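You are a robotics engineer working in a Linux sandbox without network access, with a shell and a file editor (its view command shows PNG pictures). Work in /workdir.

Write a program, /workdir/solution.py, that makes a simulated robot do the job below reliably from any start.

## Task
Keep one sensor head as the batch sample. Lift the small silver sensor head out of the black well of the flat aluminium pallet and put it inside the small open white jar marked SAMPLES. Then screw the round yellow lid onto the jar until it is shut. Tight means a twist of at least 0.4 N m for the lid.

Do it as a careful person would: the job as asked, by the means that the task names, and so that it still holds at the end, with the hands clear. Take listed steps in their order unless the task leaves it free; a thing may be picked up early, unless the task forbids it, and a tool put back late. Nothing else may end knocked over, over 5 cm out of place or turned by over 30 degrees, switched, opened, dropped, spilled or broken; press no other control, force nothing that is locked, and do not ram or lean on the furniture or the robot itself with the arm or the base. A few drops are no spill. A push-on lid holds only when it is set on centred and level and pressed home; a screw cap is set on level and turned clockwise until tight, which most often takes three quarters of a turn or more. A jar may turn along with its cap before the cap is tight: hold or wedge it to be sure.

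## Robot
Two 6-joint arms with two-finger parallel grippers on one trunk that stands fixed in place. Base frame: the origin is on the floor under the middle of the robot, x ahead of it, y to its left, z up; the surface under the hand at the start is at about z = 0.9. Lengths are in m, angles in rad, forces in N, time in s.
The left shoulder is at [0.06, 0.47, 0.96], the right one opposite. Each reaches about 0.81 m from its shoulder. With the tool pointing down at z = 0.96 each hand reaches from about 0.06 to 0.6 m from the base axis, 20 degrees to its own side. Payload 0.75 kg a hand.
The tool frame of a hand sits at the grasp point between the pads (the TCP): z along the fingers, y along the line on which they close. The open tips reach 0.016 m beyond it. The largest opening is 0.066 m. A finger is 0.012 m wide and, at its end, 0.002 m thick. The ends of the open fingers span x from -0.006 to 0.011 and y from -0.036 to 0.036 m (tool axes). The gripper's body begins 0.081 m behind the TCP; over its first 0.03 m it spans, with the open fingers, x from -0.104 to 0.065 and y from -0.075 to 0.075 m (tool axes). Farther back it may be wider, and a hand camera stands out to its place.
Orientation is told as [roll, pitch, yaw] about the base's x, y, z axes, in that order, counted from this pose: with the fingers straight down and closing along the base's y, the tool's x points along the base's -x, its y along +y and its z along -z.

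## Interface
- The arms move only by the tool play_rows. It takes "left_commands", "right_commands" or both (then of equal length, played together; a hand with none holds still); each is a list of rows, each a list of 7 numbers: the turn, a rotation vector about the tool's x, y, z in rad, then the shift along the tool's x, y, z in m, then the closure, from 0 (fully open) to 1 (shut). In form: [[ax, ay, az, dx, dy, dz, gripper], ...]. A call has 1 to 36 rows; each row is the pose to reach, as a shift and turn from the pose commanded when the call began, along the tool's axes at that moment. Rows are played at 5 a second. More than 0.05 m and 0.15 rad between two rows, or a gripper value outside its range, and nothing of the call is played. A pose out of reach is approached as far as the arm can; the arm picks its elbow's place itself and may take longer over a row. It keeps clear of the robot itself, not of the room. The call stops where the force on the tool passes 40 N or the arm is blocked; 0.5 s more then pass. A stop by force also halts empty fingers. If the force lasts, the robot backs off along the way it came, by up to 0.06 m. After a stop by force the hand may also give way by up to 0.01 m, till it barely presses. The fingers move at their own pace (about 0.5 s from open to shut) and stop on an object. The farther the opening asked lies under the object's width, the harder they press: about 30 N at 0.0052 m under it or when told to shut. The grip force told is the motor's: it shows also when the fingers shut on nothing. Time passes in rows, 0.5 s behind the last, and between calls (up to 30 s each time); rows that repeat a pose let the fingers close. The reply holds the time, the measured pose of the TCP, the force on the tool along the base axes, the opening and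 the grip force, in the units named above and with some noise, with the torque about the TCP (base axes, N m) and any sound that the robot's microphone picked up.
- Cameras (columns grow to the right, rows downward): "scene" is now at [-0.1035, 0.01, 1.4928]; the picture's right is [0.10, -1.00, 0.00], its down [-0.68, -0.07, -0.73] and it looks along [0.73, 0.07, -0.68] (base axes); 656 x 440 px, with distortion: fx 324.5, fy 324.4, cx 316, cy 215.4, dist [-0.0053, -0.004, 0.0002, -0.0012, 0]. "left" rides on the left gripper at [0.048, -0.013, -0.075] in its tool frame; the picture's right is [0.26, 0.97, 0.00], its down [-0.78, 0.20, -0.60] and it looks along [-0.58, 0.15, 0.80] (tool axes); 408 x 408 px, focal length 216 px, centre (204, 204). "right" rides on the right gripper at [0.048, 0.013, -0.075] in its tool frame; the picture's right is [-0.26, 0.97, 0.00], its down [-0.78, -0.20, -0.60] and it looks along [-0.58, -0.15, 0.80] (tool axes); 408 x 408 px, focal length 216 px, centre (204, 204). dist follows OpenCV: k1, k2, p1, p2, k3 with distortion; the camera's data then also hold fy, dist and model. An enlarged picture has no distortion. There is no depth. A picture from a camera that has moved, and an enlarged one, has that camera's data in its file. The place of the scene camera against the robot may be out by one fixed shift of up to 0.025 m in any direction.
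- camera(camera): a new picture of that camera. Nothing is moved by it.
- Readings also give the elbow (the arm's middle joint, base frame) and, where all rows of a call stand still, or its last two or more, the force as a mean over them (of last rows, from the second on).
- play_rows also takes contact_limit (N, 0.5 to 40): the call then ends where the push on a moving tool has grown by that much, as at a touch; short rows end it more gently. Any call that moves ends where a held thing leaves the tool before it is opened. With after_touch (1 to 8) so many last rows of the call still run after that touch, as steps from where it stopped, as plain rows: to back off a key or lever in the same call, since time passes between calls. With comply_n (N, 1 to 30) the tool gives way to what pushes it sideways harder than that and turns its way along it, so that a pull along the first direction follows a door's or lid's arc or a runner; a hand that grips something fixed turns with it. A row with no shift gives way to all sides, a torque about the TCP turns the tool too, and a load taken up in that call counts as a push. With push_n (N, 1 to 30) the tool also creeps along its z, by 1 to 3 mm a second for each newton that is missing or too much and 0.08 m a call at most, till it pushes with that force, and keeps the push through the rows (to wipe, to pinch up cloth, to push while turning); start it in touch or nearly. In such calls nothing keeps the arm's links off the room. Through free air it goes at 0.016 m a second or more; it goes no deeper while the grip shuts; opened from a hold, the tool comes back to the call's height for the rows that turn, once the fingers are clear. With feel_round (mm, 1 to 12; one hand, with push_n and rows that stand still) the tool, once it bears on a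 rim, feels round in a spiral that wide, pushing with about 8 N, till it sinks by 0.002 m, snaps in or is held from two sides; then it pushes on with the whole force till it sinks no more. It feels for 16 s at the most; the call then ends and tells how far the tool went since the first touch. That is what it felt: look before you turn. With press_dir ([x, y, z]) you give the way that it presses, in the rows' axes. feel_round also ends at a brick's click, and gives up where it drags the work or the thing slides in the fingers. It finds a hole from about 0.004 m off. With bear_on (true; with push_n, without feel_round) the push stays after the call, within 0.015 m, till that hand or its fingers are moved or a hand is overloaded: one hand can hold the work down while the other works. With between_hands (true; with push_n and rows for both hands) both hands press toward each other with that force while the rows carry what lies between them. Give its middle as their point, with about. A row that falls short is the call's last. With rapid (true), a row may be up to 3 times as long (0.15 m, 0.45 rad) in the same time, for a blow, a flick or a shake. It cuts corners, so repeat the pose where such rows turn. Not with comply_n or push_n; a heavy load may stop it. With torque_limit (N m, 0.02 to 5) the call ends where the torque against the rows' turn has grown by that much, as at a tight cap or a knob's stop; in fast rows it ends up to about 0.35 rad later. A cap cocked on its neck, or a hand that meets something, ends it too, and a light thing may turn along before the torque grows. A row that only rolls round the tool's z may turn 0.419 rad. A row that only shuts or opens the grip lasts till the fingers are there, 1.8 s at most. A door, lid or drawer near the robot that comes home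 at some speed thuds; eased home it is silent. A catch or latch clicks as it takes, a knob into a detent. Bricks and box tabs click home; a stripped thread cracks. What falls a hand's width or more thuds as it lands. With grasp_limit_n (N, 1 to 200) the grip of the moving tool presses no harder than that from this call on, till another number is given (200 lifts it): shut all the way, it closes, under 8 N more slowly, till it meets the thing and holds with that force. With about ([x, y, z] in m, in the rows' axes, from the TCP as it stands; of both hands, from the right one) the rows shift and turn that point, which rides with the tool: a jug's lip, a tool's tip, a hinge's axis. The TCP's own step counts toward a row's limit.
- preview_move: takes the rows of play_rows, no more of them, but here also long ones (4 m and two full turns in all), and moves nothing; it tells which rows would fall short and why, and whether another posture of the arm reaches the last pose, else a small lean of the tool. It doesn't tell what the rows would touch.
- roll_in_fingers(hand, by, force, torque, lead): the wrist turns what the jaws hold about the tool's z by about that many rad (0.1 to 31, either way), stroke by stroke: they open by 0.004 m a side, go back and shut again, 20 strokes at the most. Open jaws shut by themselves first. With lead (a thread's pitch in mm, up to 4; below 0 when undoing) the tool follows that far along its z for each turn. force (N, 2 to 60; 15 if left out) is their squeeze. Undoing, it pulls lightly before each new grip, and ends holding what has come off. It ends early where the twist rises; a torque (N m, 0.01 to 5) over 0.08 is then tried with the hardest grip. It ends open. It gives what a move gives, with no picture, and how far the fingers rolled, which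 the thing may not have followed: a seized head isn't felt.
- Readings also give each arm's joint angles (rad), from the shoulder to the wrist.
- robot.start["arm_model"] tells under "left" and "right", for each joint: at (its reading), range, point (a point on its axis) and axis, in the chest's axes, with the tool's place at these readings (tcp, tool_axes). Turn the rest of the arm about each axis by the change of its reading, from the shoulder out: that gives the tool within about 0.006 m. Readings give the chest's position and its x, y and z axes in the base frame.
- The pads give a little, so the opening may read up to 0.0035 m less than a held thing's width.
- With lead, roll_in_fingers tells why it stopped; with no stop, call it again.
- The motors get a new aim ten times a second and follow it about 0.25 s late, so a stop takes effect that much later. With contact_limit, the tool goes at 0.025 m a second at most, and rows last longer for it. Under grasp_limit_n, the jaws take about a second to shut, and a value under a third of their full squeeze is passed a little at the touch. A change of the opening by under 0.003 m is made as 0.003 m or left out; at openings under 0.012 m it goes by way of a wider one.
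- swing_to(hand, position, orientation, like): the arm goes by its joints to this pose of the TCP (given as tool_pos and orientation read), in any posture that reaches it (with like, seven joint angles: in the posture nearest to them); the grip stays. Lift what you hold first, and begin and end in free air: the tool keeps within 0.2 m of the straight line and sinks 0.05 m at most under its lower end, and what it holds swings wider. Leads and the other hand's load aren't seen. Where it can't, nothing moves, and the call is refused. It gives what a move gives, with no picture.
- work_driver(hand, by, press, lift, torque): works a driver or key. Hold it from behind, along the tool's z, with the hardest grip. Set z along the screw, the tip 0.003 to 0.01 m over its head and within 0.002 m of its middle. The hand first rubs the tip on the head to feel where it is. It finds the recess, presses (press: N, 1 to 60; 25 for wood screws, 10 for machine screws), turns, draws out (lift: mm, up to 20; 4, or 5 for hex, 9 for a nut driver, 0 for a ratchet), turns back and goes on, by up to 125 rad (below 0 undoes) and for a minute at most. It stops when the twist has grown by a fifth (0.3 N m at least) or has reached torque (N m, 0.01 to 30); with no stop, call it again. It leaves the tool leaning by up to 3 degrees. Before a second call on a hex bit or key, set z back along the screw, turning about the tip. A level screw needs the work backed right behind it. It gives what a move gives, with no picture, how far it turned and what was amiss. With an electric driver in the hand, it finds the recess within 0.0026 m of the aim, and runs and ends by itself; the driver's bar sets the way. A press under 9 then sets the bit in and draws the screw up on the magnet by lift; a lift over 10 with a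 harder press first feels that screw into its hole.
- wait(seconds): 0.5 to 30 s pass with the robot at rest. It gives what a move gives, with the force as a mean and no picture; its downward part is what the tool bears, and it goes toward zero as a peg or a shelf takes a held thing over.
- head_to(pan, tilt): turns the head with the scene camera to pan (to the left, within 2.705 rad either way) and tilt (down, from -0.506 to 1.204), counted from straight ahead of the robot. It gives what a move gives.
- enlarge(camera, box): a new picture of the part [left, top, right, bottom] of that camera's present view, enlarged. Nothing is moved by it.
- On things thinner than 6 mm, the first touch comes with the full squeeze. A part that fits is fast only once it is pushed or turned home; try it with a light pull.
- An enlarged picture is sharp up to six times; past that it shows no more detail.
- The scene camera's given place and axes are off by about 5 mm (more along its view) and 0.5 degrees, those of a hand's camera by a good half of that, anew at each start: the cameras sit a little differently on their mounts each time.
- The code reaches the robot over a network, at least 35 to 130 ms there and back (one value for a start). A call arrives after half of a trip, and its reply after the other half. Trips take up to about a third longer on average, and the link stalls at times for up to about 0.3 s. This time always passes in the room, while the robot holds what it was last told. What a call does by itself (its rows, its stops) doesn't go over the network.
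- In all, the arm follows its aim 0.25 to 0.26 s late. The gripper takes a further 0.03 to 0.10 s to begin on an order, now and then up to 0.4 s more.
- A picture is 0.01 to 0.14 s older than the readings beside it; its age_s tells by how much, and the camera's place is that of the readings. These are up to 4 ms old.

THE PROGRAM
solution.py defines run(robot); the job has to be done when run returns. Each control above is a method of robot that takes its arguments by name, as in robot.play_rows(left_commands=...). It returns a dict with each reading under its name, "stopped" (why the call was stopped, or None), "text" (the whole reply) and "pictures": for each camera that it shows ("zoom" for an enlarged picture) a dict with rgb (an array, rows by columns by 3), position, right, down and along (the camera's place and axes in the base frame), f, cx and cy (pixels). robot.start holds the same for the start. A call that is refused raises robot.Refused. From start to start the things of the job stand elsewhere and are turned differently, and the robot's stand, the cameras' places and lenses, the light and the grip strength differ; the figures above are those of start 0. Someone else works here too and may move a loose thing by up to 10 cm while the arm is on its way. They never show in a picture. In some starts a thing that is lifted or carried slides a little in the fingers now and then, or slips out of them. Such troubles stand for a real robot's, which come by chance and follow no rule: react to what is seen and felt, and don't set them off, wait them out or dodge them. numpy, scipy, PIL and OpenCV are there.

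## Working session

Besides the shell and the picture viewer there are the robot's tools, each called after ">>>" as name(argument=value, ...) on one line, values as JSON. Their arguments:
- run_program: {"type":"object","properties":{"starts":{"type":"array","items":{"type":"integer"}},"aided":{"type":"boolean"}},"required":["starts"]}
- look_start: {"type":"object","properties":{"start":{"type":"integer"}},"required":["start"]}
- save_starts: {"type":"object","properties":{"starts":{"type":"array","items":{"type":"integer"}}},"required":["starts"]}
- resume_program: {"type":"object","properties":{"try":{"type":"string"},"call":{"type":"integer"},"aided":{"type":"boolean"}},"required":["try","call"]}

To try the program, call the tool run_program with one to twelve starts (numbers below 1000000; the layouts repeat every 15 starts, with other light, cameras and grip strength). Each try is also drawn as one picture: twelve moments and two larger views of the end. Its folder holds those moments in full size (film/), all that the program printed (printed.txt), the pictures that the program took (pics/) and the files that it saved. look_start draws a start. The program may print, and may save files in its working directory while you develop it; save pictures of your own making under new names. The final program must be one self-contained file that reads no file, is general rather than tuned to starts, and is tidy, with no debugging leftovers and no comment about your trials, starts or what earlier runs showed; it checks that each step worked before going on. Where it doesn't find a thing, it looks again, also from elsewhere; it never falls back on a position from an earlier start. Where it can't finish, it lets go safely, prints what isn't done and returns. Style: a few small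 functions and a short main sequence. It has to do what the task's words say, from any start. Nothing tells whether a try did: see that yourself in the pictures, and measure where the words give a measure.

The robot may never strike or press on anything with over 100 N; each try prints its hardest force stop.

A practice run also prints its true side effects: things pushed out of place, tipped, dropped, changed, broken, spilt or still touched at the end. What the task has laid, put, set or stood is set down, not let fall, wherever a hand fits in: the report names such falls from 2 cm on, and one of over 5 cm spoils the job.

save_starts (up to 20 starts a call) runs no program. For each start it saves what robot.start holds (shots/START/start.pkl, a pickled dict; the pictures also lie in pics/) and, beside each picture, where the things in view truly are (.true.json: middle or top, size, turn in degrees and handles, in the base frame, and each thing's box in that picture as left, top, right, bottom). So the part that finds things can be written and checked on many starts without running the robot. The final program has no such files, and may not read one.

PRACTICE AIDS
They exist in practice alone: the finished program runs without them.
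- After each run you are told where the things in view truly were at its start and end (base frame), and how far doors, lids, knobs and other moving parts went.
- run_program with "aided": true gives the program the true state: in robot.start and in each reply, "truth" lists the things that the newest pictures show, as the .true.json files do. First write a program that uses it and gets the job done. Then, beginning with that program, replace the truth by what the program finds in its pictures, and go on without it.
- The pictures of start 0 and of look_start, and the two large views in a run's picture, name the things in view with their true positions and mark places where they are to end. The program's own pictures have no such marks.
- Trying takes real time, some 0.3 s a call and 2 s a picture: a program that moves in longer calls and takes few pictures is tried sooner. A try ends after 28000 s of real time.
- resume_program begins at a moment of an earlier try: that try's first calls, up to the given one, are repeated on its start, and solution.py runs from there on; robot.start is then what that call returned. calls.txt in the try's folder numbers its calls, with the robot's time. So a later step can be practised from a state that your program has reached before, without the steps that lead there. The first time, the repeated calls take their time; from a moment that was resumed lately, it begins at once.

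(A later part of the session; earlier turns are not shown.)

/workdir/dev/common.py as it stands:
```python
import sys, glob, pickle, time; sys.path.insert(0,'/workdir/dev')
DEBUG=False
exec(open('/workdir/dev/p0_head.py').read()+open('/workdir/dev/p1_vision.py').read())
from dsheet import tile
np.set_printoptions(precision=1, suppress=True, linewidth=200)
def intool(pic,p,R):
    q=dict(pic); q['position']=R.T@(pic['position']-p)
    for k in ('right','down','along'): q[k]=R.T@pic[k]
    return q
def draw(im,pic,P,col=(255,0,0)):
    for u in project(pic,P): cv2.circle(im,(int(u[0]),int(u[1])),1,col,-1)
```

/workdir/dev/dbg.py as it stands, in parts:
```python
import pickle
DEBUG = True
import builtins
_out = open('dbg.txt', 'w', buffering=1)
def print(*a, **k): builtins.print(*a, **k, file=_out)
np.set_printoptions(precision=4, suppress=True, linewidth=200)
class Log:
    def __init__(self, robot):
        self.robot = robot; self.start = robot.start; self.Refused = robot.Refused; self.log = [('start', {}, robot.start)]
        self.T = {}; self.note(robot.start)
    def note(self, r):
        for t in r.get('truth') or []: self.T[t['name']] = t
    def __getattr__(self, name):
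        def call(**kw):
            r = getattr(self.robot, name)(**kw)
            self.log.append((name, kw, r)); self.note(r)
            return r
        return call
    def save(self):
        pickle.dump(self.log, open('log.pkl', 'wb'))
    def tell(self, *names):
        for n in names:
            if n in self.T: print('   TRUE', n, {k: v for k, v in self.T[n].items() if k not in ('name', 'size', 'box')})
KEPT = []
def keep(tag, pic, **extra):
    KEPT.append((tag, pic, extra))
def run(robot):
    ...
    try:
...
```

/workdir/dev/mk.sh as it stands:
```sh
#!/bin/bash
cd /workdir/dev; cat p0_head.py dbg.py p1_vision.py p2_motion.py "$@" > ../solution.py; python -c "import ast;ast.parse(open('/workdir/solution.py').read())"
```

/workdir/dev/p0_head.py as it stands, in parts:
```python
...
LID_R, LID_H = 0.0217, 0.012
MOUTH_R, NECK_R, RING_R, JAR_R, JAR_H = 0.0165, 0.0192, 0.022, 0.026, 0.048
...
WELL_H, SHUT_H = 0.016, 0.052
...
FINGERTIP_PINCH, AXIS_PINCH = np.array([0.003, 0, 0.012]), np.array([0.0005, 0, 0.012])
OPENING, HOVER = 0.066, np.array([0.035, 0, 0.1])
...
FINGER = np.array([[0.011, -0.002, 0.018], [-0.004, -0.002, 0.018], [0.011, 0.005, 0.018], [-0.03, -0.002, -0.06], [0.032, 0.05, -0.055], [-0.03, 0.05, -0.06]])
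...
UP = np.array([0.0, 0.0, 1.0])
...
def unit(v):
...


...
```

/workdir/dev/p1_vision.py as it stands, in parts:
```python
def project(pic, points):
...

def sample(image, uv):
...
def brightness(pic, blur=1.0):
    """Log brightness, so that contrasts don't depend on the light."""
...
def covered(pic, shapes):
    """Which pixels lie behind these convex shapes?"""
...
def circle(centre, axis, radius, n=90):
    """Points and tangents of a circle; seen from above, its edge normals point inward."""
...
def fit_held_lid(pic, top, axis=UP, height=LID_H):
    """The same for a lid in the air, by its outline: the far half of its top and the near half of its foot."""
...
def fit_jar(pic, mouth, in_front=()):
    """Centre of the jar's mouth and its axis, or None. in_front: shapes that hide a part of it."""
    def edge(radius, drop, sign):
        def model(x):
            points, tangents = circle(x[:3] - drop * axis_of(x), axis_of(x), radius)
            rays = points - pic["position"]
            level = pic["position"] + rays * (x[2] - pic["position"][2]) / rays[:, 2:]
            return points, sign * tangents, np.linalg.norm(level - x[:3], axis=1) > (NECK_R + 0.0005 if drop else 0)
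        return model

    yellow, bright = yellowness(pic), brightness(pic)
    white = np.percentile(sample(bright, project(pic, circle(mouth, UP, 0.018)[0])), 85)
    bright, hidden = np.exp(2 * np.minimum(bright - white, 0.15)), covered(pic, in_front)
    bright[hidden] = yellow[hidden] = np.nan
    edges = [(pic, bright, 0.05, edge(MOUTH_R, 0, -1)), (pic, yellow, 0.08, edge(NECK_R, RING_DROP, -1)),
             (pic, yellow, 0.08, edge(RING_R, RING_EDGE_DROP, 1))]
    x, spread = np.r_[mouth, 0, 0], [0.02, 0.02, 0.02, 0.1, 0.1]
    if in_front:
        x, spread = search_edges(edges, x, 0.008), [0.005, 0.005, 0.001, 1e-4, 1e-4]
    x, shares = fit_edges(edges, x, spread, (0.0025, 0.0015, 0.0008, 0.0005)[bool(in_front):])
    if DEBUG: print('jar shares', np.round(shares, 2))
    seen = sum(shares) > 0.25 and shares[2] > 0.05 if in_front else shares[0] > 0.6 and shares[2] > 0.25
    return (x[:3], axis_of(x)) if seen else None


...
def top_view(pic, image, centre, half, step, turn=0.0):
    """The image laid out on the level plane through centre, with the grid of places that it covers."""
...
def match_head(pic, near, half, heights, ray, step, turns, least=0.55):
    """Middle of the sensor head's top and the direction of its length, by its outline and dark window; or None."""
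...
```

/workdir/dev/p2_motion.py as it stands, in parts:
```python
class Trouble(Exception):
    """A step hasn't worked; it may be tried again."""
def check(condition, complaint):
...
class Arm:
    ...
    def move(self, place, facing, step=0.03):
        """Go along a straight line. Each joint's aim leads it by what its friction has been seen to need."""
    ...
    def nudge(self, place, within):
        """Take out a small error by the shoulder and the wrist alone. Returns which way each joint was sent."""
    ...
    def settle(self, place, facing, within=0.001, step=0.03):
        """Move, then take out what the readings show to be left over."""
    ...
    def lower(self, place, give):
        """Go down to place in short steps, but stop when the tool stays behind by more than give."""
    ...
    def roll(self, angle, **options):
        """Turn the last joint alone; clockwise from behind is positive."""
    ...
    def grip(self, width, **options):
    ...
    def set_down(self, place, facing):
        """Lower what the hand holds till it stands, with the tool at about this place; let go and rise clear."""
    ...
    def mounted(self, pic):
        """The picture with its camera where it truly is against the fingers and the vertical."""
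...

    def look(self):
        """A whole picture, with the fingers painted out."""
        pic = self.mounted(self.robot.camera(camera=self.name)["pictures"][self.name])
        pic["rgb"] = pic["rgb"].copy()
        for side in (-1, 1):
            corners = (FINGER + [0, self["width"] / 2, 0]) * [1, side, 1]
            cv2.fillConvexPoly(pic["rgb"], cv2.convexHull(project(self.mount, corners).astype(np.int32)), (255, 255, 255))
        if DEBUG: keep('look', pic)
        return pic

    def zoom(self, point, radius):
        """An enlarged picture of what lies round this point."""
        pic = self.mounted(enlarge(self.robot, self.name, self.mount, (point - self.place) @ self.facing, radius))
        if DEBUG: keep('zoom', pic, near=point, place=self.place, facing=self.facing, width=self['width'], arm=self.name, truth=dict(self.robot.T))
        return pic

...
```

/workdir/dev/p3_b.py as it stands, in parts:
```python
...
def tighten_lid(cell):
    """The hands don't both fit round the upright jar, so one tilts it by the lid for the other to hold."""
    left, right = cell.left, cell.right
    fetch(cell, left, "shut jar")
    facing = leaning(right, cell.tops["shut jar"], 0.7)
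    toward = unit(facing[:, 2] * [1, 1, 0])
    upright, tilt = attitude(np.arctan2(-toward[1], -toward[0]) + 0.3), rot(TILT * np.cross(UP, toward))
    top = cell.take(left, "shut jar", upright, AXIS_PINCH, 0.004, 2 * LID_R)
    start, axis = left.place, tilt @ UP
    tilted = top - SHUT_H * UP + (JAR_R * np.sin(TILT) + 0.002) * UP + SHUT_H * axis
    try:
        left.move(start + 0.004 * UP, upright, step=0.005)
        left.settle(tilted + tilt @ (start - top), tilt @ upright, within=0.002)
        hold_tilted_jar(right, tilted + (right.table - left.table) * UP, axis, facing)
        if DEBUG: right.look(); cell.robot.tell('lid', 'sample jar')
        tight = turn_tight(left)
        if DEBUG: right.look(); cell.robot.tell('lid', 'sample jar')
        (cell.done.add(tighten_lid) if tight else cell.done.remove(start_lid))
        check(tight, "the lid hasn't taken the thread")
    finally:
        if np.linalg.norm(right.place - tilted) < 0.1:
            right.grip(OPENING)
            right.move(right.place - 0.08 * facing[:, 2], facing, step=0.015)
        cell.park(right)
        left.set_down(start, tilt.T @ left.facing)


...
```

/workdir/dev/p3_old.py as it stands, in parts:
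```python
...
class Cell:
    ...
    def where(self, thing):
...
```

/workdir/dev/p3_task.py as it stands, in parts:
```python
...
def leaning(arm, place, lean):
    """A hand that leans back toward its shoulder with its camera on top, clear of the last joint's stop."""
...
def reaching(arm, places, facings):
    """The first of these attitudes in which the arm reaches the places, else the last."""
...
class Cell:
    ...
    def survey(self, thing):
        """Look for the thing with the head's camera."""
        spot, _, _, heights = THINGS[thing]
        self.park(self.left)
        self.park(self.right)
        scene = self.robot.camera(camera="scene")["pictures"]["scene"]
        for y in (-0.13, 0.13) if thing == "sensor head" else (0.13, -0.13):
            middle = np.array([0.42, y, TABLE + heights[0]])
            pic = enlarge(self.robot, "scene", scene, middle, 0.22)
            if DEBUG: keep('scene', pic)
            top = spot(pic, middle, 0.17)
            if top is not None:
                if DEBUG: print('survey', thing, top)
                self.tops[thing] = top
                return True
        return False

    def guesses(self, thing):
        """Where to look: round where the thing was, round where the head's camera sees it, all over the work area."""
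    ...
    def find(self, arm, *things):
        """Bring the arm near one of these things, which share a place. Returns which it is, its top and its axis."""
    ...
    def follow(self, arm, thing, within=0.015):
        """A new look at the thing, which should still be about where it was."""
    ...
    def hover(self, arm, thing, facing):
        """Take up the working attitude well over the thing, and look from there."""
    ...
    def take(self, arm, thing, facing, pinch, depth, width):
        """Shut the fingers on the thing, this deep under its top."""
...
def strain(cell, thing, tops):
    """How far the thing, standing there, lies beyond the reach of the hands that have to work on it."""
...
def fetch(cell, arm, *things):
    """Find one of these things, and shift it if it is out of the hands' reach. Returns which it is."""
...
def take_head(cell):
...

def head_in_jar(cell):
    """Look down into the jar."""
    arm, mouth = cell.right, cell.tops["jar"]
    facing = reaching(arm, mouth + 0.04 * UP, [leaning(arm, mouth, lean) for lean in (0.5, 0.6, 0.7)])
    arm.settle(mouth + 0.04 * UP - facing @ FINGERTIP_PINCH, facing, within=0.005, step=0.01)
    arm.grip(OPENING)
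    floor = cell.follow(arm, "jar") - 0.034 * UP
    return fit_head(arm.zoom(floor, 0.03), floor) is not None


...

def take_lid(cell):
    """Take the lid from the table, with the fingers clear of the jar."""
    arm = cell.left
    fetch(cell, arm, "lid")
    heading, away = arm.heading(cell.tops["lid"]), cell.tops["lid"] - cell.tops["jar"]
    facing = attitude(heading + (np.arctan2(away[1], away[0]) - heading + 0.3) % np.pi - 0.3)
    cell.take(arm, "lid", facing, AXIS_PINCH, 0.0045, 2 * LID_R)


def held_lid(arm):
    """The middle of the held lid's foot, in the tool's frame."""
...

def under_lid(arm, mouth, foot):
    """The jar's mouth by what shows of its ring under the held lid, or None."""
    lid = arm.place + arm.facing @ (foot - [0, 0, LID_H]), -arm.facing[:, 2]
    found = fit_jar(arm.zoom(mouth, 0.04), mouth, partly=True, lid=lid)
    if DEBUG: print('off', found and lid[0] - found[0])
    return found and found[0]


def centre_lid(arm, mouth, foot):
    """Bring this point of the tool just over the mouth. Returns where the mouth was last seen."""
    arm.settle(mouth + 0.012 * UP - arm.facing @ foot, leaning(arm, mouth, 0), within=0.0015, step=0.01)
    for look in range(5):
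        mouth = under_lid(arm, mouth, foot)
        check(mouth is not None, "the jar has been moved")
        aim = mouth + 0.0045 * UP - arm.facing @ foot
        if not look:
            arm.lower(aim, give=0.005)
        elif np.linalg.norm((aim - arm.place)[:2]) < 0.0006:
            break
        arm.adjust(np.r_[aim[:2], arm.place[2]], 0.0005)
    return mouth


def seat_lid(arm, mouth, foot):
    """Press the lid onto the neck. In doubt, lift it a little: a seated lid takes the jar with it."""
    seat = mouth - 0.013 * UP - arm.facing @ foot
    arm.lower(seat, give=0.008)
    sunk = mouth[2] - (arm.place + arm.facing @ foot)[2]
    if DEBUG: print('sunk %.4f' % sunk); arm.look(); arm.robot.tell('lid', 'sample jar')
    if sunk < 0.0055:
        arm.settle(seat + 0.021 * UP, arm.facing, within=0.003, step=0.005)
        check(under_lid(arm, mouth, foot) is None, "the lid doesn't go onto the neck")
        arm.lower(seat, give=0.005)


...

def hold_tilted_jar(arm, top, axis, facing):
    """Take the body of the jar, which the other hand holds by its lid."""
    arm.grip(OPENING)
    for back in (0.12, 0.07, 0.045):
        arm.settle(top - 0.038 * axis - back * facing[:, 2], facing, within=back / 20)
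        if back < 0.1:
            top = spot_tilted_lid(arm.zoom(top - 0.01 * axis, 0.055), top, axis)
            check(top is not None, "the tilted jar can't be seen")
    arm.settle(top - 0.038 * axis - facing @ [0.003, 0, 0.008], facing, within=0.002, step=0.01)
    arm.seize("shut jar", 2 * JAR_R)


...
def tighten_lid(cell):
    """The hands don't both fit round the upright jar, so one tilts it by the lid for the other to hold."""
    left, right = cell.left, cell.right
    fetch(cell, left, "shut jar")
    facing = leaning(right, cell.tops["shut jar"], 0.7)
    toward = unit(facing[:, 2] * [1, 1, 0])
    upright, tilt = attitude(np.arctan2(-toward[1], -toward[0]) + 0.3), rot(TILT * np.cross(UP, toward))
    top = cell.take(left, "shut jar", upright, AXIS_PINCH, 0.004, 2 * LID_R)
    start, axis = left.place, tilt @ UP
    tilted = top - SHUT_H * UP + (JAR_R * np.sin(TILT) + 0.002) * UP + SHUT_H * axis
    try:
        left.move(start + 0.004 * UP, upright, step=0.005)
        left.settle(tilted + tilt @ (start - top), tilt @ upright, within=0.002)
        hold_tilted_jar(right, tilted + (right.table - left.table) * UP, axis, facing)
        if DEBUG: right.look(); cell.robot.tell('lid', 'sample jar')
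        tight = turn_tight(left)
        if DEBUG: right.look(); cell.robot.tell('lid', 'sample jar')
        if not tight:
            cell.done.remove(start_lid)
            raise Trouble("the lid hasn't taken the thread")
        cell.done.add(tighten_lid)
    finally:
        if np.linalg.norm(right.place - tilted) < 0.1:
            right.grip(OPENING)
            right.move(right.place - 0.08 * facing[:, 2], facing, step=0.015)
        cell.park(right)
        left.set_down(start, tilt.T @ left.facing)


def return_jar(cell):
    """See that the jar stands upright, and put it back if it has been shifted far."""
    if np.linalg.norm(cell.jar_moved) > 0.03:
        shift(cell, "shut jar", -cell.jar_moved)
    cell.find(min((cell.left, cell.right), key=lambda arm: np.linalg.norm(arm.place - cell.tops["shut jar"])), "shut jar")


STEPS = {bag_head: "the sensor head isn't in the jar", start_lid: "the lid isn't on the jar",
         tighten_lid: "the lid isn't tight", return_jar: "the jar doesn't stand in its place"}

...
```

View /workdir/pics/s.png

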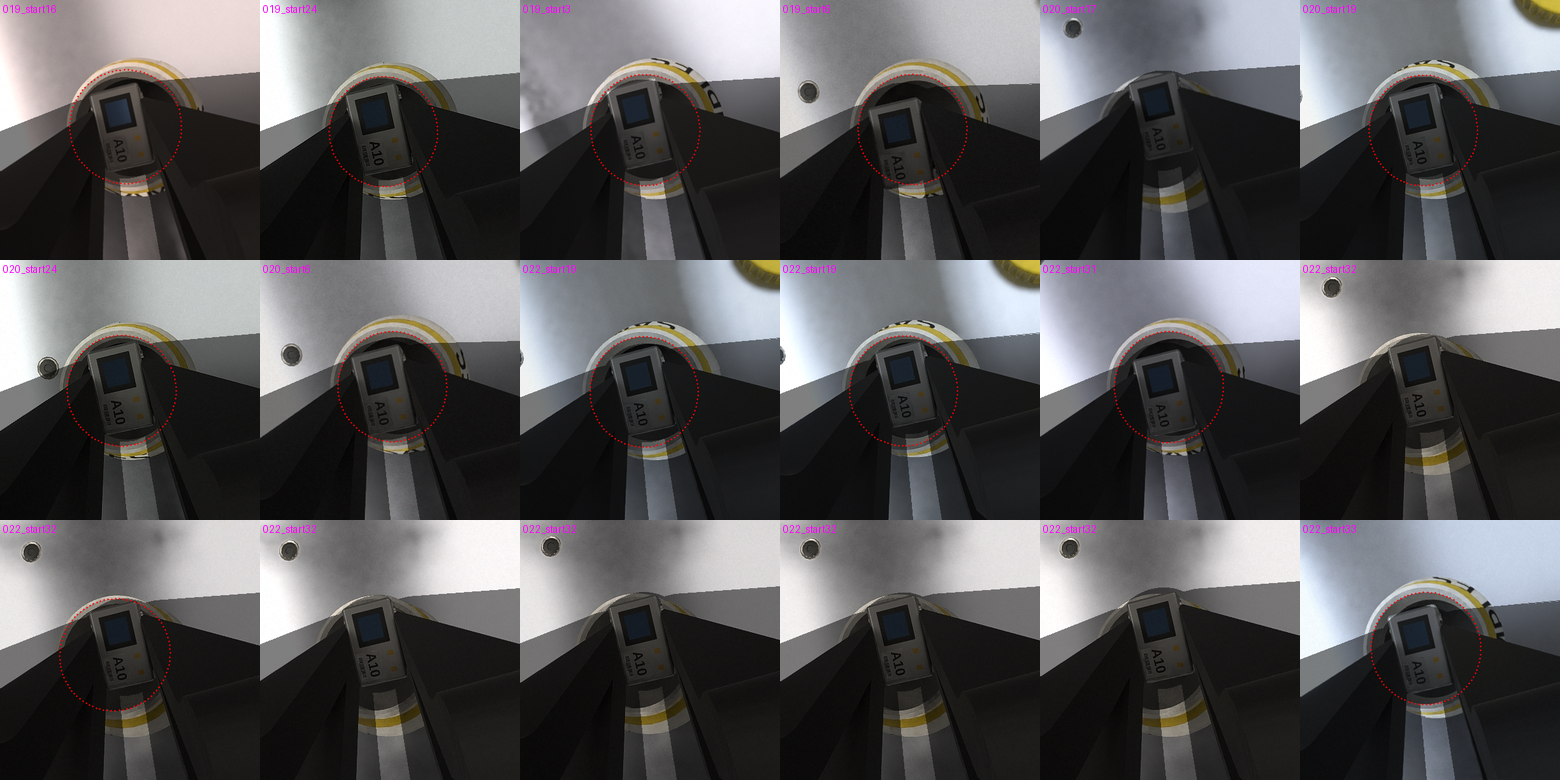

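```bash
cd /workdir/dev; python - <<'E'
s=open('p1_vision.py').read()
s+='''

def jar_filled(pic, mouth):
    """Does something bright lie on the jar's dark floor?"""
    floor = mouth - 0.036 * UP
    view, grid = top_view(pic, brightness(pic), floor, 0.02, 0.0004)
    in_sight = sample(covered(pic, [circle(mouth, UP, MOUTH_R - 0.0015)[0]]) * 1.0, project(pic, grid)) > 0.99
    view = view[in_sight & (np.linalg.norm(grid - floor, axis=-1) < 0.019)]
    if DEBUG: print('filled', len(view), np.percentile(view, [5, 50, 75, 85, 90, 95]) - np.percentile(view, 25))
    return np.percentile(view, 92) - np.percentile(view, 25) > 0.35


'''
open('p1_vision.py','w').write(s.replace('\n\n\n\ndef jar_filled','\n\n\ndef jar_filled'))

s=open('p2_motion.py').read()
a=s.index('    def look(self):'); b=s.index('    def zoom(self')
s=s[:a]+'''    def fingers(self):
        """A convex shape round each finger."""
        return [self.place + (FINGER + [0, self["width"] / 2, 0]) * [1, side, 1] @ self.facing.T for side in (-1, 1)]

    def look(self):
        """A whole picture, with the fingers painted out."""
        pic = self.mounted(self.robot.camera(camera=self.name)["pictures"][self.name])
        pic["rgb"] = np.where(covered(pic, self.fingers())[..., None], 255, pic["rgb"])
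        if DEBUG: keep('look', pic)
        return pic

'''+s[b:]
open('p2_motion.py','w').write(s)

s=open('p3_task.py').read()
a=s.index('def head_in_jar'); b=s.index('def take_lid')
s=s[:a]+'''def over_jar(arm, mouth):
    """The attitude in which the right hand works over the jar's mouth."""
    return reaching(arm, mouth, [leaning(arm, mouth, lean) for lean in (0.5, 0.6, 0.7)])


def head_in_jar(cell):
    """Look down into the jar."""
    arm, above = cell.right, cell.tops["jar"] + 0.04 * UP
    facing = over_jar(arm, above)
    arm.settle(above - facing @ FINGERTIP_PINCH, facing, within=0.005, step=0.01)
    arm.grip(OPENING)
    mouth = cell.follow(arm, "jar")
    return jar_filled(arm.zoom(mouth, 0.02), mouth)


def aim_head(arm, mouth, facing):
    """The tool's place that puts the held head in the mouth. The first look is from behind, where more of the rim shows."""
    offset = facing @ FINGERTIP_PINCH
    for back in (0.01, 0):
        arm.settle(mouth + 0.017 * UP - offset - back * unit(facing[:, 0] * [1, 1, 0]), facing, within=0.0015, step=0.01)
        pic, pinch = arm.zoom(mouth, 0.04), arm.place + arm.facing @ FINGERTIP_PINCH
        seen = fit_jar(pic, mouth, arm.fingers() + [circle(pinch, UP, 0.013)[0]])
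        check(seen or not back, "the jar has been moved")
        mouth = np.r_[seen[0][:2], mouth[2]] if seen else mouth
        head = match_head(pic, pinch + 0.002 * UP, 0.008, (0,), UP, 0.0003, 72, least=0.4)
        offset = pinch - arm.place + ((head[0] - pinch) @ head[1] * head[1] if head else 0)
        if DEBUG: print('held head', head and (head[0] - pinch) @ arm.facing, 'mouth', seen and mouth - pinch)
    return mouth - 0.001 * UP - offset


def bag_head(cell):
    arm = cell.right
    fetch(cell, arm, "jar")
    if DEBUG and EMPTY and not cell.head_taken: print('EMPTY', head_in_jar(cell))
    if not arm.holding:
        if cell.head_taken and head_in_jar(cell):
            return
        take_head(cell)
        check(strain(cell, "jar", cell.find(arm, "jar")[1]) < 0.012, "the jar has been moved out of reach")
    facing = over_jar(arm, cell.tops["jar"])
    arm.settle(cell.tops["jar"] - facing @ [0.035, 0, 0.055], facing, within=0.003, step=0.01)
    place = aim_head(arm, cell.follow(arm, "jar"), facing)
    arm.lower(place, give=0.006)
    if DEBUG: arm.zoom(cell.tops['jar'], 0.04); cell.robot.tell('sensor head', 'sample jar')
    arm.grip(arm["width"] + 0.005)
    cell.tops["sensor head"][:2] = place[:2]
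    check(head_in_jar(cell), "the sensor head hasn't landed in the jar")


'''+s[b:]
a=s.index('def under_lid'); b=s.index('def centre_lid')
s=s[:a]+'''def under_lid(arm, mouth, foot):
    """The jar's mouth by what shows of its ring under the held lid; None unless it stands on the table there."""
    rims = [circle(arm.place + arm.facing @ (foot - [0, 0, up]), arm.facing[:, 2], LID_R + 0.0015)[0] for up in (0, LID_H)]
    found = fit_jar(arm.zoom(mouth, 0.04), mouth, arm.fingers() + [np.vstack(rims)])
    if DEBUG: print('off', found and arm.place + arm.facing @ foot - found[0], found and found[0] - mouth)
    return found[0] if found and abs(found[0][2] - mouth[2]) < 0.004 else None


'''+s[b:]
open('p3_task.py','w').write(s)
s=open('dbg.py').read()
s=s.replace("DEBUG = True\n","DEBUG = True\nEMPTY = True\n")
open('dbg.py','w').write(s)
E
cat > an18.py <<'E'
import sys,pickle,re; sys.path.insert(0,'/workdir/dev')
from common import *
import common
np.set_printoptions(precision=1)
S=[]
_fe=fit_edges
def fe(*a):
    r=_fe(*a); S.append(r[1]); return r
common.fit_edges=fe
for run in sorted(glob.glob('runs/019_*')+glob.glob('runs/020_*')+glob.glob('runs/022_*')):
    d=pickle.load(open(run+'/data.pkl','rb'))
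    z=[(i,x) for i,x in enumerate(d) if x[0]=='zoom' and x[2]['arm']=='left' and 0.04<x[2]['width']<0.046 and x[2]['facing'][2,2]<-0.99]
    mouth=None; out=[]
    for i,x in z:
        e=x[2]; rel=(e['near']-e['place'])@e['facing']
        if np.allclose(rel,[0,0,0.007],atol=1e-6):
            f=fit_held_lid(x[1],e['near'],-e['facing'][:,2]); 
            if f: foot=(f[0]-LID_H*f[1]-e['place'])@e['facing']
        elif rel[0]>0.025 and rel[2]<0.065:
            f=fit_jar(x[1],e['near']); mouth=f and f[0]
            if out: print(run[5:],*out); out=[]
        elif abs(rel[0])<0.01 and mouth is not None:
            rims=[circle(e['place'] + e['facing'] @ (foot - [0, 0, up]), e['facing'][:, 2], LID_R + 0.0015)[0] for up in (0, LID_H)]
            shapes=[e['place']+((FINGER+[0,e['width']/2,0])*[1,s,1])@e['facing'].T for s in (-1,1)]+[np.vstack(rims)]
            f=fit_jar(x[1],mouth,shapes)
            out.append(f"| {'HANG ' if e['truth']['sample jar']['centre'][2]>0.926 else ''}{f and (f[0]-mouth)*1000} {(100*np.array(S[-1])).astype(int)}")
    if out: print(run[5:],*out)
E
cd ..; python dev/an18.py | sed 's/  */ /g; s/\[ /[/g; s/ \]/]/g' | cut -c1-220; dev/mk.sh p3_task.py
```

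```text
019_start16 | [-0.7 0.3 -0.7] [0 18 34] | None [26 0 0]
019_start24 | [-0.1 0.4 -0.5] [0 15 32] | None [26 0 0]
019_start3 | [-1.2 -0.6 0.] [0 28 40] | [-1.5 -0.4 -1.1] [0 1 32]
019_start6 | [-4. -1.3 0.4] [0 20 34] | None [0 0 22] | None [27 0 0]
019_start6 | [-4.5 -1.1 0.1] [0 28 40] | [-5.2 -0.3 -1.4] [0 4 31]
019_start6 | [-3.6 -1.6 0.3] [0 23 36] | [-3.6 -0.8 0.1] [0 25 38] | [-3.5 -1.2 0.4] [0 16 35] | [-3.8 -1.3 0.4] [0 16 35] | [-4.1 -0.9 -0.4] [0 0 31]
020_start17 | [1.7 0.3 -0.3] [0 25 36] | [1.6 0. -1.4] [0 20 35]
020_start19 | [0.5 -0.4 0.6] [0 24 37] | [-0. -0.6 0.2] [0 15 35] | None [20 0 0] | None [33 0 0]
020_start19 | [0.6 -0.5 0.6] [0 25 37] | [0.5 -0.3 -0.1] [0 21 36] | [0.5 -0.1 -0.7] [0 13 33]
020_start19 | [0.7 -0.5 0.6] [0 22 35] | None [32 0 0]
020_start24 | [0.3 -0.2 -0.6] [0 27 38] | [-0.1 -0.2 -1.1] [0 11 33]
020_start6 | [-3.8 -1.2 0.6] [0 17 33] | [-4. -0.8 -0.3] [0 13 34]
022_start19 | [0.2 -0.3 0.3] [0 23 36] | [0. -0.2 -0.2] [0 12 33] | HANG None [27 0 0]
022_start31 | [-0.8 -0. 0.1] [0 17 34] | [-0.6 0.2 -0.3] [0 20 35] | None [31 0 0] | None [28 0 0] | None [27 0 0] | HANG None [11 0 0]
022_start34 | [-0.1 -0.4 -0.2] [0 23 36] | [-0.6 -0.2 -0.7] [0 11 32]
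022_start35 | [1.7 0.3 -1.] [0 28 37] | [1.5 0.5 -0.8] [0 25 38] | [1.7 0.6 -1.2] [0 23 37] | [1.4 0.7 -1.] [0 23 37] | [1.6 0.7 -0.8] [0 17 36] | HANG None [24 0 0]
```

```bash
cd /workdir; sed -i 's/x, spread = search_edges(edges, x, 0.008)/x, spread = search_edges(edges[1:], x, 0.008)/' dev/p1_vision.py; python dev/an18.py | sed 's/  */ /g; s/\[ /[/g; s/ \]/]/g' | cut -c1-220 | grep -E 'None|HANG|start16|start24|start19'; python dev/an19.py | cut -c1-100 | grep -c None;  dev/mk.sh p3_task.py
```

```text
019_start16 | [-0.7 0.3 -0.7] [0 18 34] | [-0.6 0.2 -1.3] [0 1 32]
019_start24 | [-0.1 0.4 -0.5] [0 15 32] | [-0.1 0.5 -0.6] [0 0 27]
019_start6 | [-4. -1.3 0.4] [0 20 34] | None [0 0 22] | [-5.8 0.8 -1.4] [0 0 28]
020_start19 | [0.5 -0.4 0.6] [0 24 37] | [-0. -0.6 0.2] [0 15 35] | None [0 0 18] | [0.1 -0.3 -1.6] [0 6 33]
020_start19 | [0.6 -0.5 0.6] [0 25 37] | [0.5 -0.3 -0.1] [0 21 36] | [0.5 -0.1 -0.7] [0 13 33]
020_start19 | [0.7 -0.5 0.6] [0 22 35] | [0.5 0.1 -1.1] [0 10 32]
020_start24 | [0.3 -0.2 -0.6] [0 27 38] | [-0.1 -0.2 -1.1] [0 11 33]
022_start19 | [0.2 -0.3 0.3] [0 23 36] | [0. -0.2 -0.2] [0 12 33] | HANG [0.2 -1. 13.8] [0 0 28]
022_start31 | [-0.8 -0. 0.1] [0 17 34] | [-0.6 0.2 -0.3] [0 20 35] | [-0.6 0.4 -1.2] [0 0 31] | [-0.9 0. -0.7] [0 0 30] | [-1.2 0.6 -0.] [0 0 27] | HANG None [10 0 0]
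022_start35 | [1.7 0.3 -1.] [0 28 37] | [1.5 0.5 -0.8] [0 25 38] | [1.7 0.6 -1.2] [0 23 37] | [1.4 0.7 -1.] [0 23 37] | [1.6 0.7 -0.8] [0 17 36] | HANG None [0 0 24]
7
```

```bash
cd /workdir/dev; python - <<'E'
s=open('p1_vision.py').read()
s=s.replace("seen = sum(shares) > 0.25 and shares[2] > 0.05 if in_front else","seen = shares[2] > 0.14 if in_front else")
open('p1_vision.py','w').write(s)
s=open('p3_task.py').read()
s=s.replace("abs(found[0][2] - mouth[2]) < 0.004 else None","abs(found[0][2] - mouth[2]) < 0.007 else None")
a=s.index('def seat_lid'); b=s.index('def hold_tilted_jar')
s=s[:a]+'''def lid_is_loose(arm, mouth, foot):
    """Lift the lid a little. A seated lid takes the jar along, which is then set down again."""
    low = arm.place
    arm.settle(low + 0.014 * UP, arm.facing, within=0.002, step=0.005)
    loose = under_lid(arm, mouth, foot) is not None
    if not loose:
        arm.lower(low - 0.006 * UP, give=0.005)
    return loose


def seat_lid(arm, mouth, foot):
    """Press the lid onto the neck and give it its first half turn, as far as the jar stays put."""
    arm.lower(mouth - 0.013 * UP - arm.facing @ foot, give=0.008)
    sunk = mouth[2] - (arm.place + arm.facing @ foot)[2]
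    if DEBUG: print('sunk %.4f' % sunk); arm.look(); arm.robot.tell('lid', 'sample jar')
    check(sunk > 0.0055 or not lid_is_loose(arm, mouth, foot), "the lid doesn't go onto the neck")
    try:
        arm.roll(3.2)
        arm.nudge(arm.place + 0.001 * UP, 0.0005)
    finally:
        arm.grip(OPENING)
    arm.move(arm.place + 0.035 * UP, arm.facing, step=0.01)
    if DEBUG: arm.look(); arm.robot.tell('lid', 'sample jar')


def start_lid(cell):
    arm = cell.left
    thing = fetch(cell, arm, "jar", "shut jar")
    facing = leaning(arm, cell.tops[thing], 0)
    if thing == "shut jar":
        mouth = cell.take(arm, thing, facing, AXIS_PINCH, 0.004, 2 * LID_R) - 0.009 * UP
        if not lid_is_loose(arm, mouth, AXIS_PINCH + [0, 0, 0.008]):
            return arm.set_down(*arm.taken)
        arm.load = "lid"
    elif not arm.holding:
        take_lid(cell)
    mouth = cell.hover(arm, "jar", facing)
    arm.settle(mouth - facing @ [0.035, 0, 0.05], facing, within=0.003, step=0.01)
    mouth, foot = cell.follow(arm, "jar"), held_lid(arm) + next(cell.asides)
    seat_lid(arm, centre_lid(arm, mouth, foot), foot)
    cell.tops["shut jar"] = np.r_[mouth[:2], arm.table + SHUT_H]


'''+s[b:]
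s=s.replace("""        if not tight:
            cell.done.remove(start_lid)
            raise Trouble("the lid hasn't taken the thread")
        cell.done.add(tighten_lid)
""","""        check(tight, "the lid hasn't taken the thread")
        cell.done.add(shut_jar)
""")
s=s.replace('''def return_jar(cell):''','''def shut_jar(cell):
    start_lid(cell)
    if DEBUG: print('== tighten_lid', len(cell.robot.log) - 1)
    tighten_lid(cell)


def return_jar(cell):''')
s=s.replace('''STEPS = {bag_head: "the sensor head isn't in the jar", start_lid: "the lid isn't on the jar",
         tighten_lid: "the lid isn't tight", return_jar: "the jar doesn't stand in its place"}''','''STEPS = {bag_head: "the sensor head isn't in the jar", shut_jar: "the lid isn't screwed tight onto the jar",
         return_jar: "the jar hasn't been seen to stand shut in its place"}''')
s=s.replace("""        self.tops[thing] = top

    def find""","""        self.tops[thing] = top
        if thing == "shut jar":
            self.tops["jar"] = top - (SHUT_H - JAR_H) * UP

    def find""")
open('p3_task.py','w').write(s)
E
./mk.sh p3_task.py; cat rel.py
```

```text
import sys,glob,re,ast
for d in sorted(glob.glob(f'/workdir/runs/{sys.argv[1]}_*')):
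    L=open(d+'/dbg.txt').read().split('\n'); out=[]; lid=None; prev=None; total=0
    for i,l in enumerate(L):
        if l.startswith('sunk'): prev=None; total=0; out.append(l[:11])
        m=re.match(r'\s+TRUE (lid|sample jar) (\{.*\})',l)
        if m:
            t=ast.literal_eval(m.group(2))
            if m.group(1)=='lid': lid=t
            elif lid and lid['centre'][2]>0.93:
                rel=lid['yaw']-t['yaw']
                if prev is not None: total+=(prev-rel+30)%360-30
                prev=rel
                out.append(f"{total:.0f}deg d({1000*(lid['centre'][0]-t['centre'][0]):.0f},{1000*(lid['centre'][1]-t['centre'][1]):.0f}) z{1000*lid['centre'][2]-900:.0f} t{lid['tilt']}"); lid=None
    print(d.split('_')[-1],' | '.join(out))
```

>>> run_program(starts=[19,17,30,32,33,35], aided=true)

```text
start 19: the program ran to its end; ended at 228 s after 192 calls; force stops 0; side effects: none; picture: runs/023_start19/film.png
truly, at the start (base frame, m): sensor head middle [0.52, -0.14, 0.921], turned -90.0 degrees; sample jar middle [0.389, 0.06, 0.924], turned -154.0 degrees; lid middle [0.46, 0.1, 0.906], turned -90.0 degrees; conveyor pallet middle [0.52, -0.14, 0.912], turned -90.0 degrees; red emergency stop button middle [0.598, 0.245, 0.965], slid to 0.0 (shut 0.0, open 0.006); blue reset button middle [0.603, 0.325, 0.95], slid to -0.0 (shut 0.0, open 0.003); main switch middle [0.657, 0.235, 0.954], turned to 90.0 degrees (shut 0.0, open 90.0)
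truly, at the end (base frame, m): sample jar middle [0.392, 0.064, 0.924], turned -172.0 degrees; lid middle [0.392, 0.064, 0.946], turned 70.0 degrees; black camera button middle [0.603, 0.375, 0.95], slid to -0.0 (shut 0.0, open 0.003); blue reset button middle [0.603, 0.325, 0.95], slid to -0.0 (shut 0.0, open 0.003); red emergency stop button middle [0.598, 0.245, 0.965], slid to 0.0 (shut 0.0, open 0.006); green glue button middle [0.603, 0.475, 0.95], slid to -0.0 (shut 0.0, open 0.003); conveyor pallet middle [0.519, -0.14, 0.912], turned -90.0 degrees; transfer switch middle [0.657, 0.355, 0.954], turned to 0.0 degrees (shut 0.0, open 70.0); glue dose dial middle [0.657, 0.415, 0.954], turned to 55.0 degrees (shut 0.0, open 110.0); conveyor switch middle [0.657, 0.295, 0.954], turned to 0.0 degrees (shut 0.0, open 70.0); shuttle switch middle [0.657, 0.475, 0.954], turned to 0.0 degrees (shut 0.0, open 70.0); main switch middle [0.657, 0.235, 0.954], turned to 90.0 degrees (shut 0.0, open 90.0)
truly, parts that move: red emergency stop button slides from 0 (shut) to 6 (open) mm: 0 at the start, 0 to 0 on the way, 0 at the end; blue reset button slides from 0 (shut) to 3 (open) mm: -0 at the start, -0 to -0 on the way, -0 at the end; main switch turns from 0 (shut) to 90 (open) degrees: 90 at the start, 90 to 90 on the way, 90 at the end; black camera button slides from 0 (shut) to 3 (open) mm: -0 at the start, -0 to -0 on the way, -0 at the end; white gauge button slides from 0 (shut) to 3 (open) mm: -0 at the start, -0 to -0 on the way, -0 at the end; green glue button slides from 0 (shut) to 3 (open) mm: -0 at the start, -0 to -0 on the way, -0 at the end; transfer switch turns from 0 (shut) to 70 (open) degrees: 0 at the start, 0 to 0 on the way, 0 at the end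; conveyor switch turns from 0 (shut) to 70 (open) degrees: 0 at the start, 0 to 0 on the way, 0 at the end

start 17: the program ran to its end; ended at 378 s after 380 calls; force stops 0; side effects: none; picture: runs/023_start17/film.png
truly, at the start (base frame, m): sensor head middle [0.47, -0.04, 0.921], turned -90.0 degrees; sample jar middle [0.321, 0.133, 0.924], turned -148.0 degrees; lid middle [0.41, 0.2, 0.906], turned -90.0 degrees; red emergency stop button middle [0.548, 0.345, 0.965], slid to 0.0 (shut 0.0, open 0.006); blue reset button middle [0.553, 0.425, 0.95], slid to -0.0 (shut 0.0, open 0.003); conveyor pallet middle [0.47, -0.04, 0.912], turned -90.0 degrees; main switch middle [0.607, 0.335, 0.954], turned to 90.0 degrees (shut 0.0, open 90.0); conveyor switch middle [0.607, 0.395, 0.954], turned to 0.0 degrees (shut 0.0, open 70.0)
truly, at the end (base frame, m): sensor head middle [0.318, 0.052, 0.91], turned 1.0 degrees; sample jar middle [0.317, 0.144, 0.924], turned 119.0 degrees; lid middle [0.317, 0.144, 0.946], turned -19.0 degrees; red emergency stop button middle [0.548, 0.345, 0.965], slid to 0.0 (shut 0.0, open 0.006); blue reset button middle [0.553, 0.425, 0.95], slid to -0.0 (shut 0.0, open 0.003); black camera button middle [0.553, 0.475, 0.95], slid to -0.0 (shut 0.0, open 0.003); main switch middle [0.607, 0.335, 0.954], turned to 90.0 degrees (shut 0.0, open 90.0); conveyor switch middle [0.607, 0.395, 0.954], turned to 0.0 degrees (shut 0.0, open 70.0); transfer switch middle [0.607, 0.455, 0.954], turned to 0.0 degrees (shut 0.0, open 70.0); glue dose dial middle [0.607, 0.515, 0.954], turned to 55.0 degrees (shut 0.0, open 110.0)
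truly, parts that move: red emergency stop button slides from 0 (shut) to 6 (open) mm: 0 at the start, 0 to 0 on the way, 0 at the end; blue reset button slides from 0 (shut) to 3 (open) mm: -0 at the start, -0 to -0 on the way, -0 at the end; main switch turns from 0 (shut) to 90 (open) degrees: 90 at the start, 90 to 90 on the way, 90 at the end; conveyor switch turns from 0 (shut) to 70 (open) degrees: 0 at the start, 0 to 0 on the way, 0 at the end; white gauge button slides from 0 (shut) to 3 (open) mm: -0 at the start, -0 to -0 on the way, -0 at the end; transfer switch turns from 0 (shut) to 70 (open) degrees: 0 at the start, 0 to 0 on the way, 0 at the end; green glue button slides from 0 (shut) to 3 (open) mm: -0 at the start, -0 to -0 on the way, -0 at the end; shuttle switch turns from 0 (shut) to 70 (open) degrees: 0 at the start, 0 to 0 on the way, 0 at the end

start 30: the program ran to its end; ended at 272 s after 224 calls; force stops 0; side effects: none; picture: runs/023_start30/film.png
truly, at the start (base frame, m): sensor head middle [0.47, -0.09, 0.921], turned -90.0 degrees; sample jar middle [0.406, 0.063, 0.924], turned -39.0 degrees; lid middle [0.41, 0.15, 0.906], turned -90.0 degrees; conveyor pallet middle [0.47, -0.09, 0.912], turned -90.0 degrees; red emergency stop button middle [0.548, 0.295, 0.965], slid to 0.0 (shut 0.0, open 0.006); blue reset button middle [0.553, 0.375, 0.95], slid to -0.0 (shut 0.0, open 0.003); main switch middle [0.607, 0.285, 0.954], turned to 90.0 degrees (shut 0.0, open 90.0); conveyor switch middle [0.607, 0.345, 0.954], turned to 0.0 degrees (shut 0.0, open 70.0); black camera button middle [0.553, 0.425, 0.95], slid to -0.0 (shut 0.0, open 0.003); top right drawer middle [0.427, -0.018, 0.748],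 slid to 0.0 (shut 0.0, open 0.36); transfer switch middle [0.607, 0.405, 0.954], turned to 0.0 degrees (shut 0.0, open 70.0); white gauge button middle [0.553, 0.475, 0.95], slid to -0.0 (shut 0.0, open 0.003); cure time dial middle [0.72, 0.13, 1.019], turned to 0.0 degrees (shut 0.0, open 110.0)
truly, at the end (base frame, m): sample jar middle [0.382, 0.081, 0.924], turned -87.0 degrees; red emergency stop button middle [0.548, 0.295, 0.965], slid to 0.0 (shut 0.0, open 0.006); blue reset button middle [0.553, 0.375, 0.95], slid to -0.0 (shut 0.0, open 0.003); black camera button middle [0.553, 0.425, 0.95], slid to -0.0 (shut 0.0, open 0.003); lid middle [0.382, 0.081, 0.946], turned -1.0 degrees; white gauge button middle [0.553, 0.475, 0.95], slid to -0.0 (shut 0.0, open 0.003); conveyor switch middle [0.607, 0.345, 0.954], turned to 0.0 degrees (shut 0.0, open 70.0); transfer switch middle [0.607, 0.405, 0.954], turned to 0.0 degrees (shut 0.0, open 70.0); main switch middle [0.607, 0.285, 0.954], turned to 90.0 degrees (shut 0.0, open 90.0); glue dose dial middle [0.607, 0.465, 0.954], turned to 55.0 degrees (shut 0.0, open 110.0); conveyor pallet middle [0.47, -0.09, 0.912], turned -90.0 degrees
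truly, parts that move: red emergency stop button slides from 0 (shut) to 6 (open) mm: 0 at the start, 0 to 0 on the way, 0 at the end; blue reset button slides from 0 (shut) to 3 (open) mm: -0 at the start, -0 to -0 on the way, -0 at the end; main switch turns from 0 (shut) to 90 (open) degrees: 90 at the start, 90 to 90 on the way, 90 at the end; conveyor switch turns from 0 (shut) to 70 (open) degrees: 0 at the start, 0 to 0 on the way, 0 at the end; black camera button slides from 0 (shut) to 3 (open) mm: -0 at the start, -0 to -0 on the way, -0 at the end; top right drawer slides from 0 (shut) to 360 (open) mm: 0 at the start, 0 to 0 on the way, 0 at the end; transfer switch turns from 0 (shut) to 70 (open) degrees: 0 at the start, 0 to 0 on the way, 0 at the end; white gauge button slides from 0 (shut) to 3 (open) mm: -0 at the start, -0 to -0 on the way, -0 at the end

start 32: the program ran to its end; ended at 201 s after 225 calls; force stops 0; side effects: none; picture: runs/023_start32/film.png
truly, at the start (base frame, m): sensor head middle [0.47, -0.04, 0.921], turned -90.0 degrees; sample jar middle [0.321, 0.133, 0.924], turned -148.0 degrees; lid middle [0.41, 0.2, 0.906], turned -90.0 degrees; red emergency stop button middle [0.548, 0.345, 0.965], slid to 0.0 (shut 0.0, open 0.006); blue reset button middle [0.553, 0.425, 0.95], slid to -0.0 (shut 0.0, open 0.003); main switch middle [0.607, 0.335, 0.954], turned to 90.0 degrees (shut 0.0, open 90.0); conveyor switch middle [0.607, 0.395, 0.954], turned to 0.0 degrees (shut 0.0, open 70.0); transfer switch middle [0.607, 0.455, 0.954], turned to 0.0 degrees (shut 0.0, open 70.0); white gauge button middle [0.553, 0.525, 0.95], slid to -0.0 (shut 0.0, open 0.003); conveyor pallet middle [0.47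, -0.04, 0.912], turned -90.0 degrees; glue dose dial middle [0.607, 0.515, 0.954], turned to 55.0 degrees (shut 0.0, open 110.0); cure time dial middle [0.72, 0.18, 1.019], turned to 0.0 degrees (shut 0.0, open 110.0); green glue button middle [0.553, 0.575, 0.95], slid to -0.0 (shut 0.0, open 0.003)
truly, at the end (base frame, m): sensor head middle [0.472, -0.039, 0.921], turned -91.0 degrees; sample jar middle [0.322, 0.14, 0.924], turned -147.0 degrees; lid middle [0.41, 0.2, 0.906], turned -90.0 degrees; red emergency stop button middle [0.548, 0.345, 0.965], slid to 0.0 (shut 0.0, open 0.006); blue reset button middle [0.553, 0.425, 0.95], slid to -0.0 (shut 0.0, open 0.003); black camera button middle [0.553, 0.475, 0.95], slid to -0.0 (shut 0.0, open 0.003); white gauge button middle [0.553, 0.525, 0.95], slid to -0.0 (shut 0.0, open 0.003); main switch middle [0.607, 0.335, 0.954], turned to 90.0 degrees (shut 0.0, open 90.0); conveyor switch middle [0.607, 0.395, 0.954], turned to 0.0 degrees (shut 0.0, open 70.0); transfer switch middle [0.607, 0.455, 0.954], turned to 0.0 degrees (shut 0.0, open 70.0); green glue button middle [0.553, 0.575, 0.95], slid to -0.0 (shut 0.0, open 0.003); glue dose dial middle [0.607, 0.515, 0.954], turned to 55.0 degrees (shut 0.0, open 110.0); shuttle switch middle [0.607, 0.575, 0.954], turned to 0.0 degrees (shut 0.0, open 70.0)
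truly, parts that move: red emergency stop button slides from 0 (shut) to 6 (open) mm: 0 at the start, 0 to 0 on the way, 0 at the end; blue reset button slides from 0 (shut) to 3 (open) mm: -0 at the start, -0 to -0 on the way, -0 at the end; main switch turns from 0 (shut) to 90 (open) degrees: 90 at the start, 90 to 90 on the way, 90 at the end; conveyor switch turns from 0 (shut) to 70 (open) degrees: 0 at the start, 0 to 0 on the way, 0 at the end; transfer switch turns from 0 (shut) to 70 (open) degrees: 0 at the start, 0 to 0 on the way, 0 at the end; white gauge button slides from 0 (shut) to 3 (open) mm: -0 at the start, -0 to -0 on the way, -0 at the end; glue dose dial turns from 0 (shut) to 110 (open) degrees: 55 at the start, 55 to 55 on the way, 55 at the end; cure time dial turns from 0 (shut) to 110 (open) degrees: 0 at the start, 0 to 0 on the way, 0 at the end

start 33: the program ran to its end; ended at 247 s after 266 calls; force stops 0; side effects: none; picture: runs/023_start33/film.png
truly, at the start (base frame, m): sensor head middle [0.47, -0.09, 0.921], turned -90.0 degrees; sample jar middle [0.433, 0.075, 0.924], turned 91.0 degrees; lid middle [0.41, 0.15, 0.906], turned -90.0 degrees; conveyor pallet middle [0.47, -0.09, 0.912], turned -90.0 degrees; red emergency stop button middle [0.548, 0.295, 0.965], slid to 0.0 (shut 0.0, open 0.006); blue reset button middle [0.553, 0.375, 0.95], slid to -0.0 (shut 0.0, open 0.003); main switch middle [0.607, 0.285, 0.954], turned to 90.0 degrees (shut 0.0, open 90.0); conveyor switch middle [0.607, 0.345, 0.954], turned to 0.0 degrees (shut 0.0, open 70.0); black camera button middle [0.553, 0.425, 0.95], slid to -0.0 (shut 0.0, open 0.003); top right drawer middle [0.427, -0.018, 0.748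], slid to 0.0 (shut 0.0, open 0.36); transfer switch middle [0.607, 0.405, 0.954], turned to 0.0 degrees (shut 0.0, open 70.0); white gauge button middle [0.553, 0.475, 0.95], slid to -0.0 (shut 0.0, open 0.003); cure time dial middle [0.72, 0.13, 1.019], turned to 0.0 degrees (shut 0.0, open 110.0)
truly, at the end (base frame, m): sensor head middle [0.469, -0.088, 0.921], turned -88.0 degrees; sample jar middle [0.386, 0.07, 0.924], turned 96.0 degrees; red emergency stop button middle [0.548, 0.295, 0.965], slid to 0.0 (shut 0.0, open 0.006); blue reset button middle [0.553, 0.375, 0.95], slid to -0.0 (shut 0.0, open 0.003); lid middle [0.41, 0.15, 0.906], turned -90.0 degrees; black camera button middle [0.553, 0.425, 0.95], slid to -0.0 (shut 0.0, open 0.003); white gauge button middle [0.553, 0.475, 0.95], slid to -0.0 (shut 0.0, open 0.003); green glue button middle [0.553, 0.525, 0.95], slid to -0.0 (shut 0.0, open 0.003); conveyor switch middle [0.607, 0.345, 0.954], turned to 0.0 degrees (shut 0.0, open 70.0); transfer switch middle [0.607, 0.405, 0.954], turned to 0.0 degrees (shut 0.0, open 70.0); main switch middle [0.607, 0.285, 0.954], turned to 90.0 degrees (shut 0.0, open 90.0); glue dose dial middle [0.607, 0.465, 0.954], turned to 55.0 degrees (shut 0.0, open 110.0); conveyor pallet middle [0.461, -0.091, 0.912], turned -90.0 degrees; shuttle switch middle [0.607, 0.525, 0.954], turned to 0.0 degrees (shut 0.0, open 70.0)
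truly, parts that move: red emergency stop button slides from 0 (shut) to 6 (open) mm: 0 at the start, 0 to 0 on the way, 0 at the end; blue reset button slides from 0 (shut) to 3 (open) mm: -0 at the start, -0 to -0 on the way, -0 at the end; main switch turns from 0 (shut) to 90 (open) degrees: 90 at the start, 90 to 90 on the way, 90 at the end; conveyor switch turns from 0 (shut) to 70 (open) degrees: 0 at the start, 0 to 0 on the way, 0 at the end; black camera button slides from 0 (shut) to 3 (open) mm: -0 at the start, -0 to -0 on the way, -0 at the end; top right drawer slides from 0 (shut) to 360 (open) mm: 0 at the start, 0 to 0 on the way, 0 at the end; transfer switch turns from 0 (shut) to 70 (open) degrees: 0 at the start, 0 to 0 on the way, 0 at the end; white gauge button slides from 0 (shut) to 3 (open) mm: -0 at the start, -0 to -0 on the way, -0 at the end

start 35: the program ran to its end; ended at 251 s after 214 calls; force stops 0; side effects: none; picture: runs/023_start35/film.png
truly, at the start (base frame, m): sensor head middle [0.47, -0.09, 0.921], turned -90.0 degrees; sample jar middle [0.334, 0.095, 0.924], turned -176.0 degrees; lid middle [0.41, 0.15, 0.906], turned -90.0 degrees; conveyor pallet middle [0.47, -0.09, 0.912], turned -90.0 degrees; red emergency stop button middle [0.548, 0.295, 0.965], slid to 0.0 (shut 0.0, open 0.006); blue reset button middle [0.553, 0.375, 0.95], slid to -0.0 (shut 0.0, open 0.003); main switch middle [0.607, 0.285, 0.954], turned to 90.0 degrees (shut 0.0, open 90.0); black camera button middle [0.553, 0.425, 0.95], slid to -0.0 (shut 0.0, open 0.003); conveyor switch middle [0.607, 0.345, 0.954], turned to 0.0 degrees (shut 0.0, open 70.0); top right drawer middle [0.427, -0.018, 0.748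], slid to 0.0 (shut 0.0, open 0.36); white gauge button middle [0.553, 0.475, 0.95], slid to -0.0 (shut 0.0, open 0.003); transfer switch middle [0.607, 0.405, 0.954], turned to 0.0 degrees (shut 0.0, open 70.0)
truly, at the end (base frame, m): sample jar middle [0.333, 0.104, 0.924], turned 160.0 degrees; lid middle [0.333, 0.104, 0.946], turned 56.0 degrees; red emergency stop button middle [0.548, 0.295, 0.965], slid to 0.0 (shut 0.0, open 0.006); blue reset button middle [0.553, 0.375, 0.95], slid to -0.0 (shut 0.0, open 0.003); black camera button middle [0.553, 0.425, 0.95], slid to -0.0 (shut 0.0, open 0.003); white gauge button middle [0.553, 0.475, 0.95], slid to -0.0 (shut 0.0, open 0.003); conveyor switch middle [0.607, 0.345, 0.954], turned to 0.0 degrees (shut 0.0, open 70.0); transfer switch middle [0.607, 0.405, 0.954], turned to 0.0 degrees (shut 0.0, open 70.0); main switch middle [0.607, 0.285, 0.954], turned to 90.0 degrees (shut 0.0, open 90.0); glue dose dial middle [0.607, 0.465, 0.954], turned to 55.0 degrees (shut 0.0, open 110.0); conveyor pallet middle [0.47, -0.09, 0.912], turned -90.0 degrees
truly, parts that move: red emergency stop button slides from 0 (shut) to 6 (open) mm: 0 at the start, 0 to 0 on the way, 0 at the end; blue reset button slides from 0 (shut) to 3 (open) mm: -0 at the start, -0 to -0 on the way, -0 at the end; main switch turns from 0 (shut) to 90 (open) degrees: 90 at the start, 90 to 90 on the way, 90 at the end; black camera button slides from 0 (shut) to 3 (open) mm: -0 at the start, -0 to -0 on the way, -0 at the end; conveyor switch turns from 0 (shut) to 70 (open) degrees: 0 at the start, 0 to 0 on the way, 0 at the end; top right drawer slides from 0 (shut) to 360 (open) mm: 0 at the start, 0 to 0 on the way, 0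 at the end; white gauge button slides from 0 (shut) to 3 (open) mm: -0 at the start, -0 to -0 on the way, -0 at the end; transfer switch turns from 0 (shut) to 70 (open) degrees: 0 at the start, 0 to 0 on the way, 0 at the end
```

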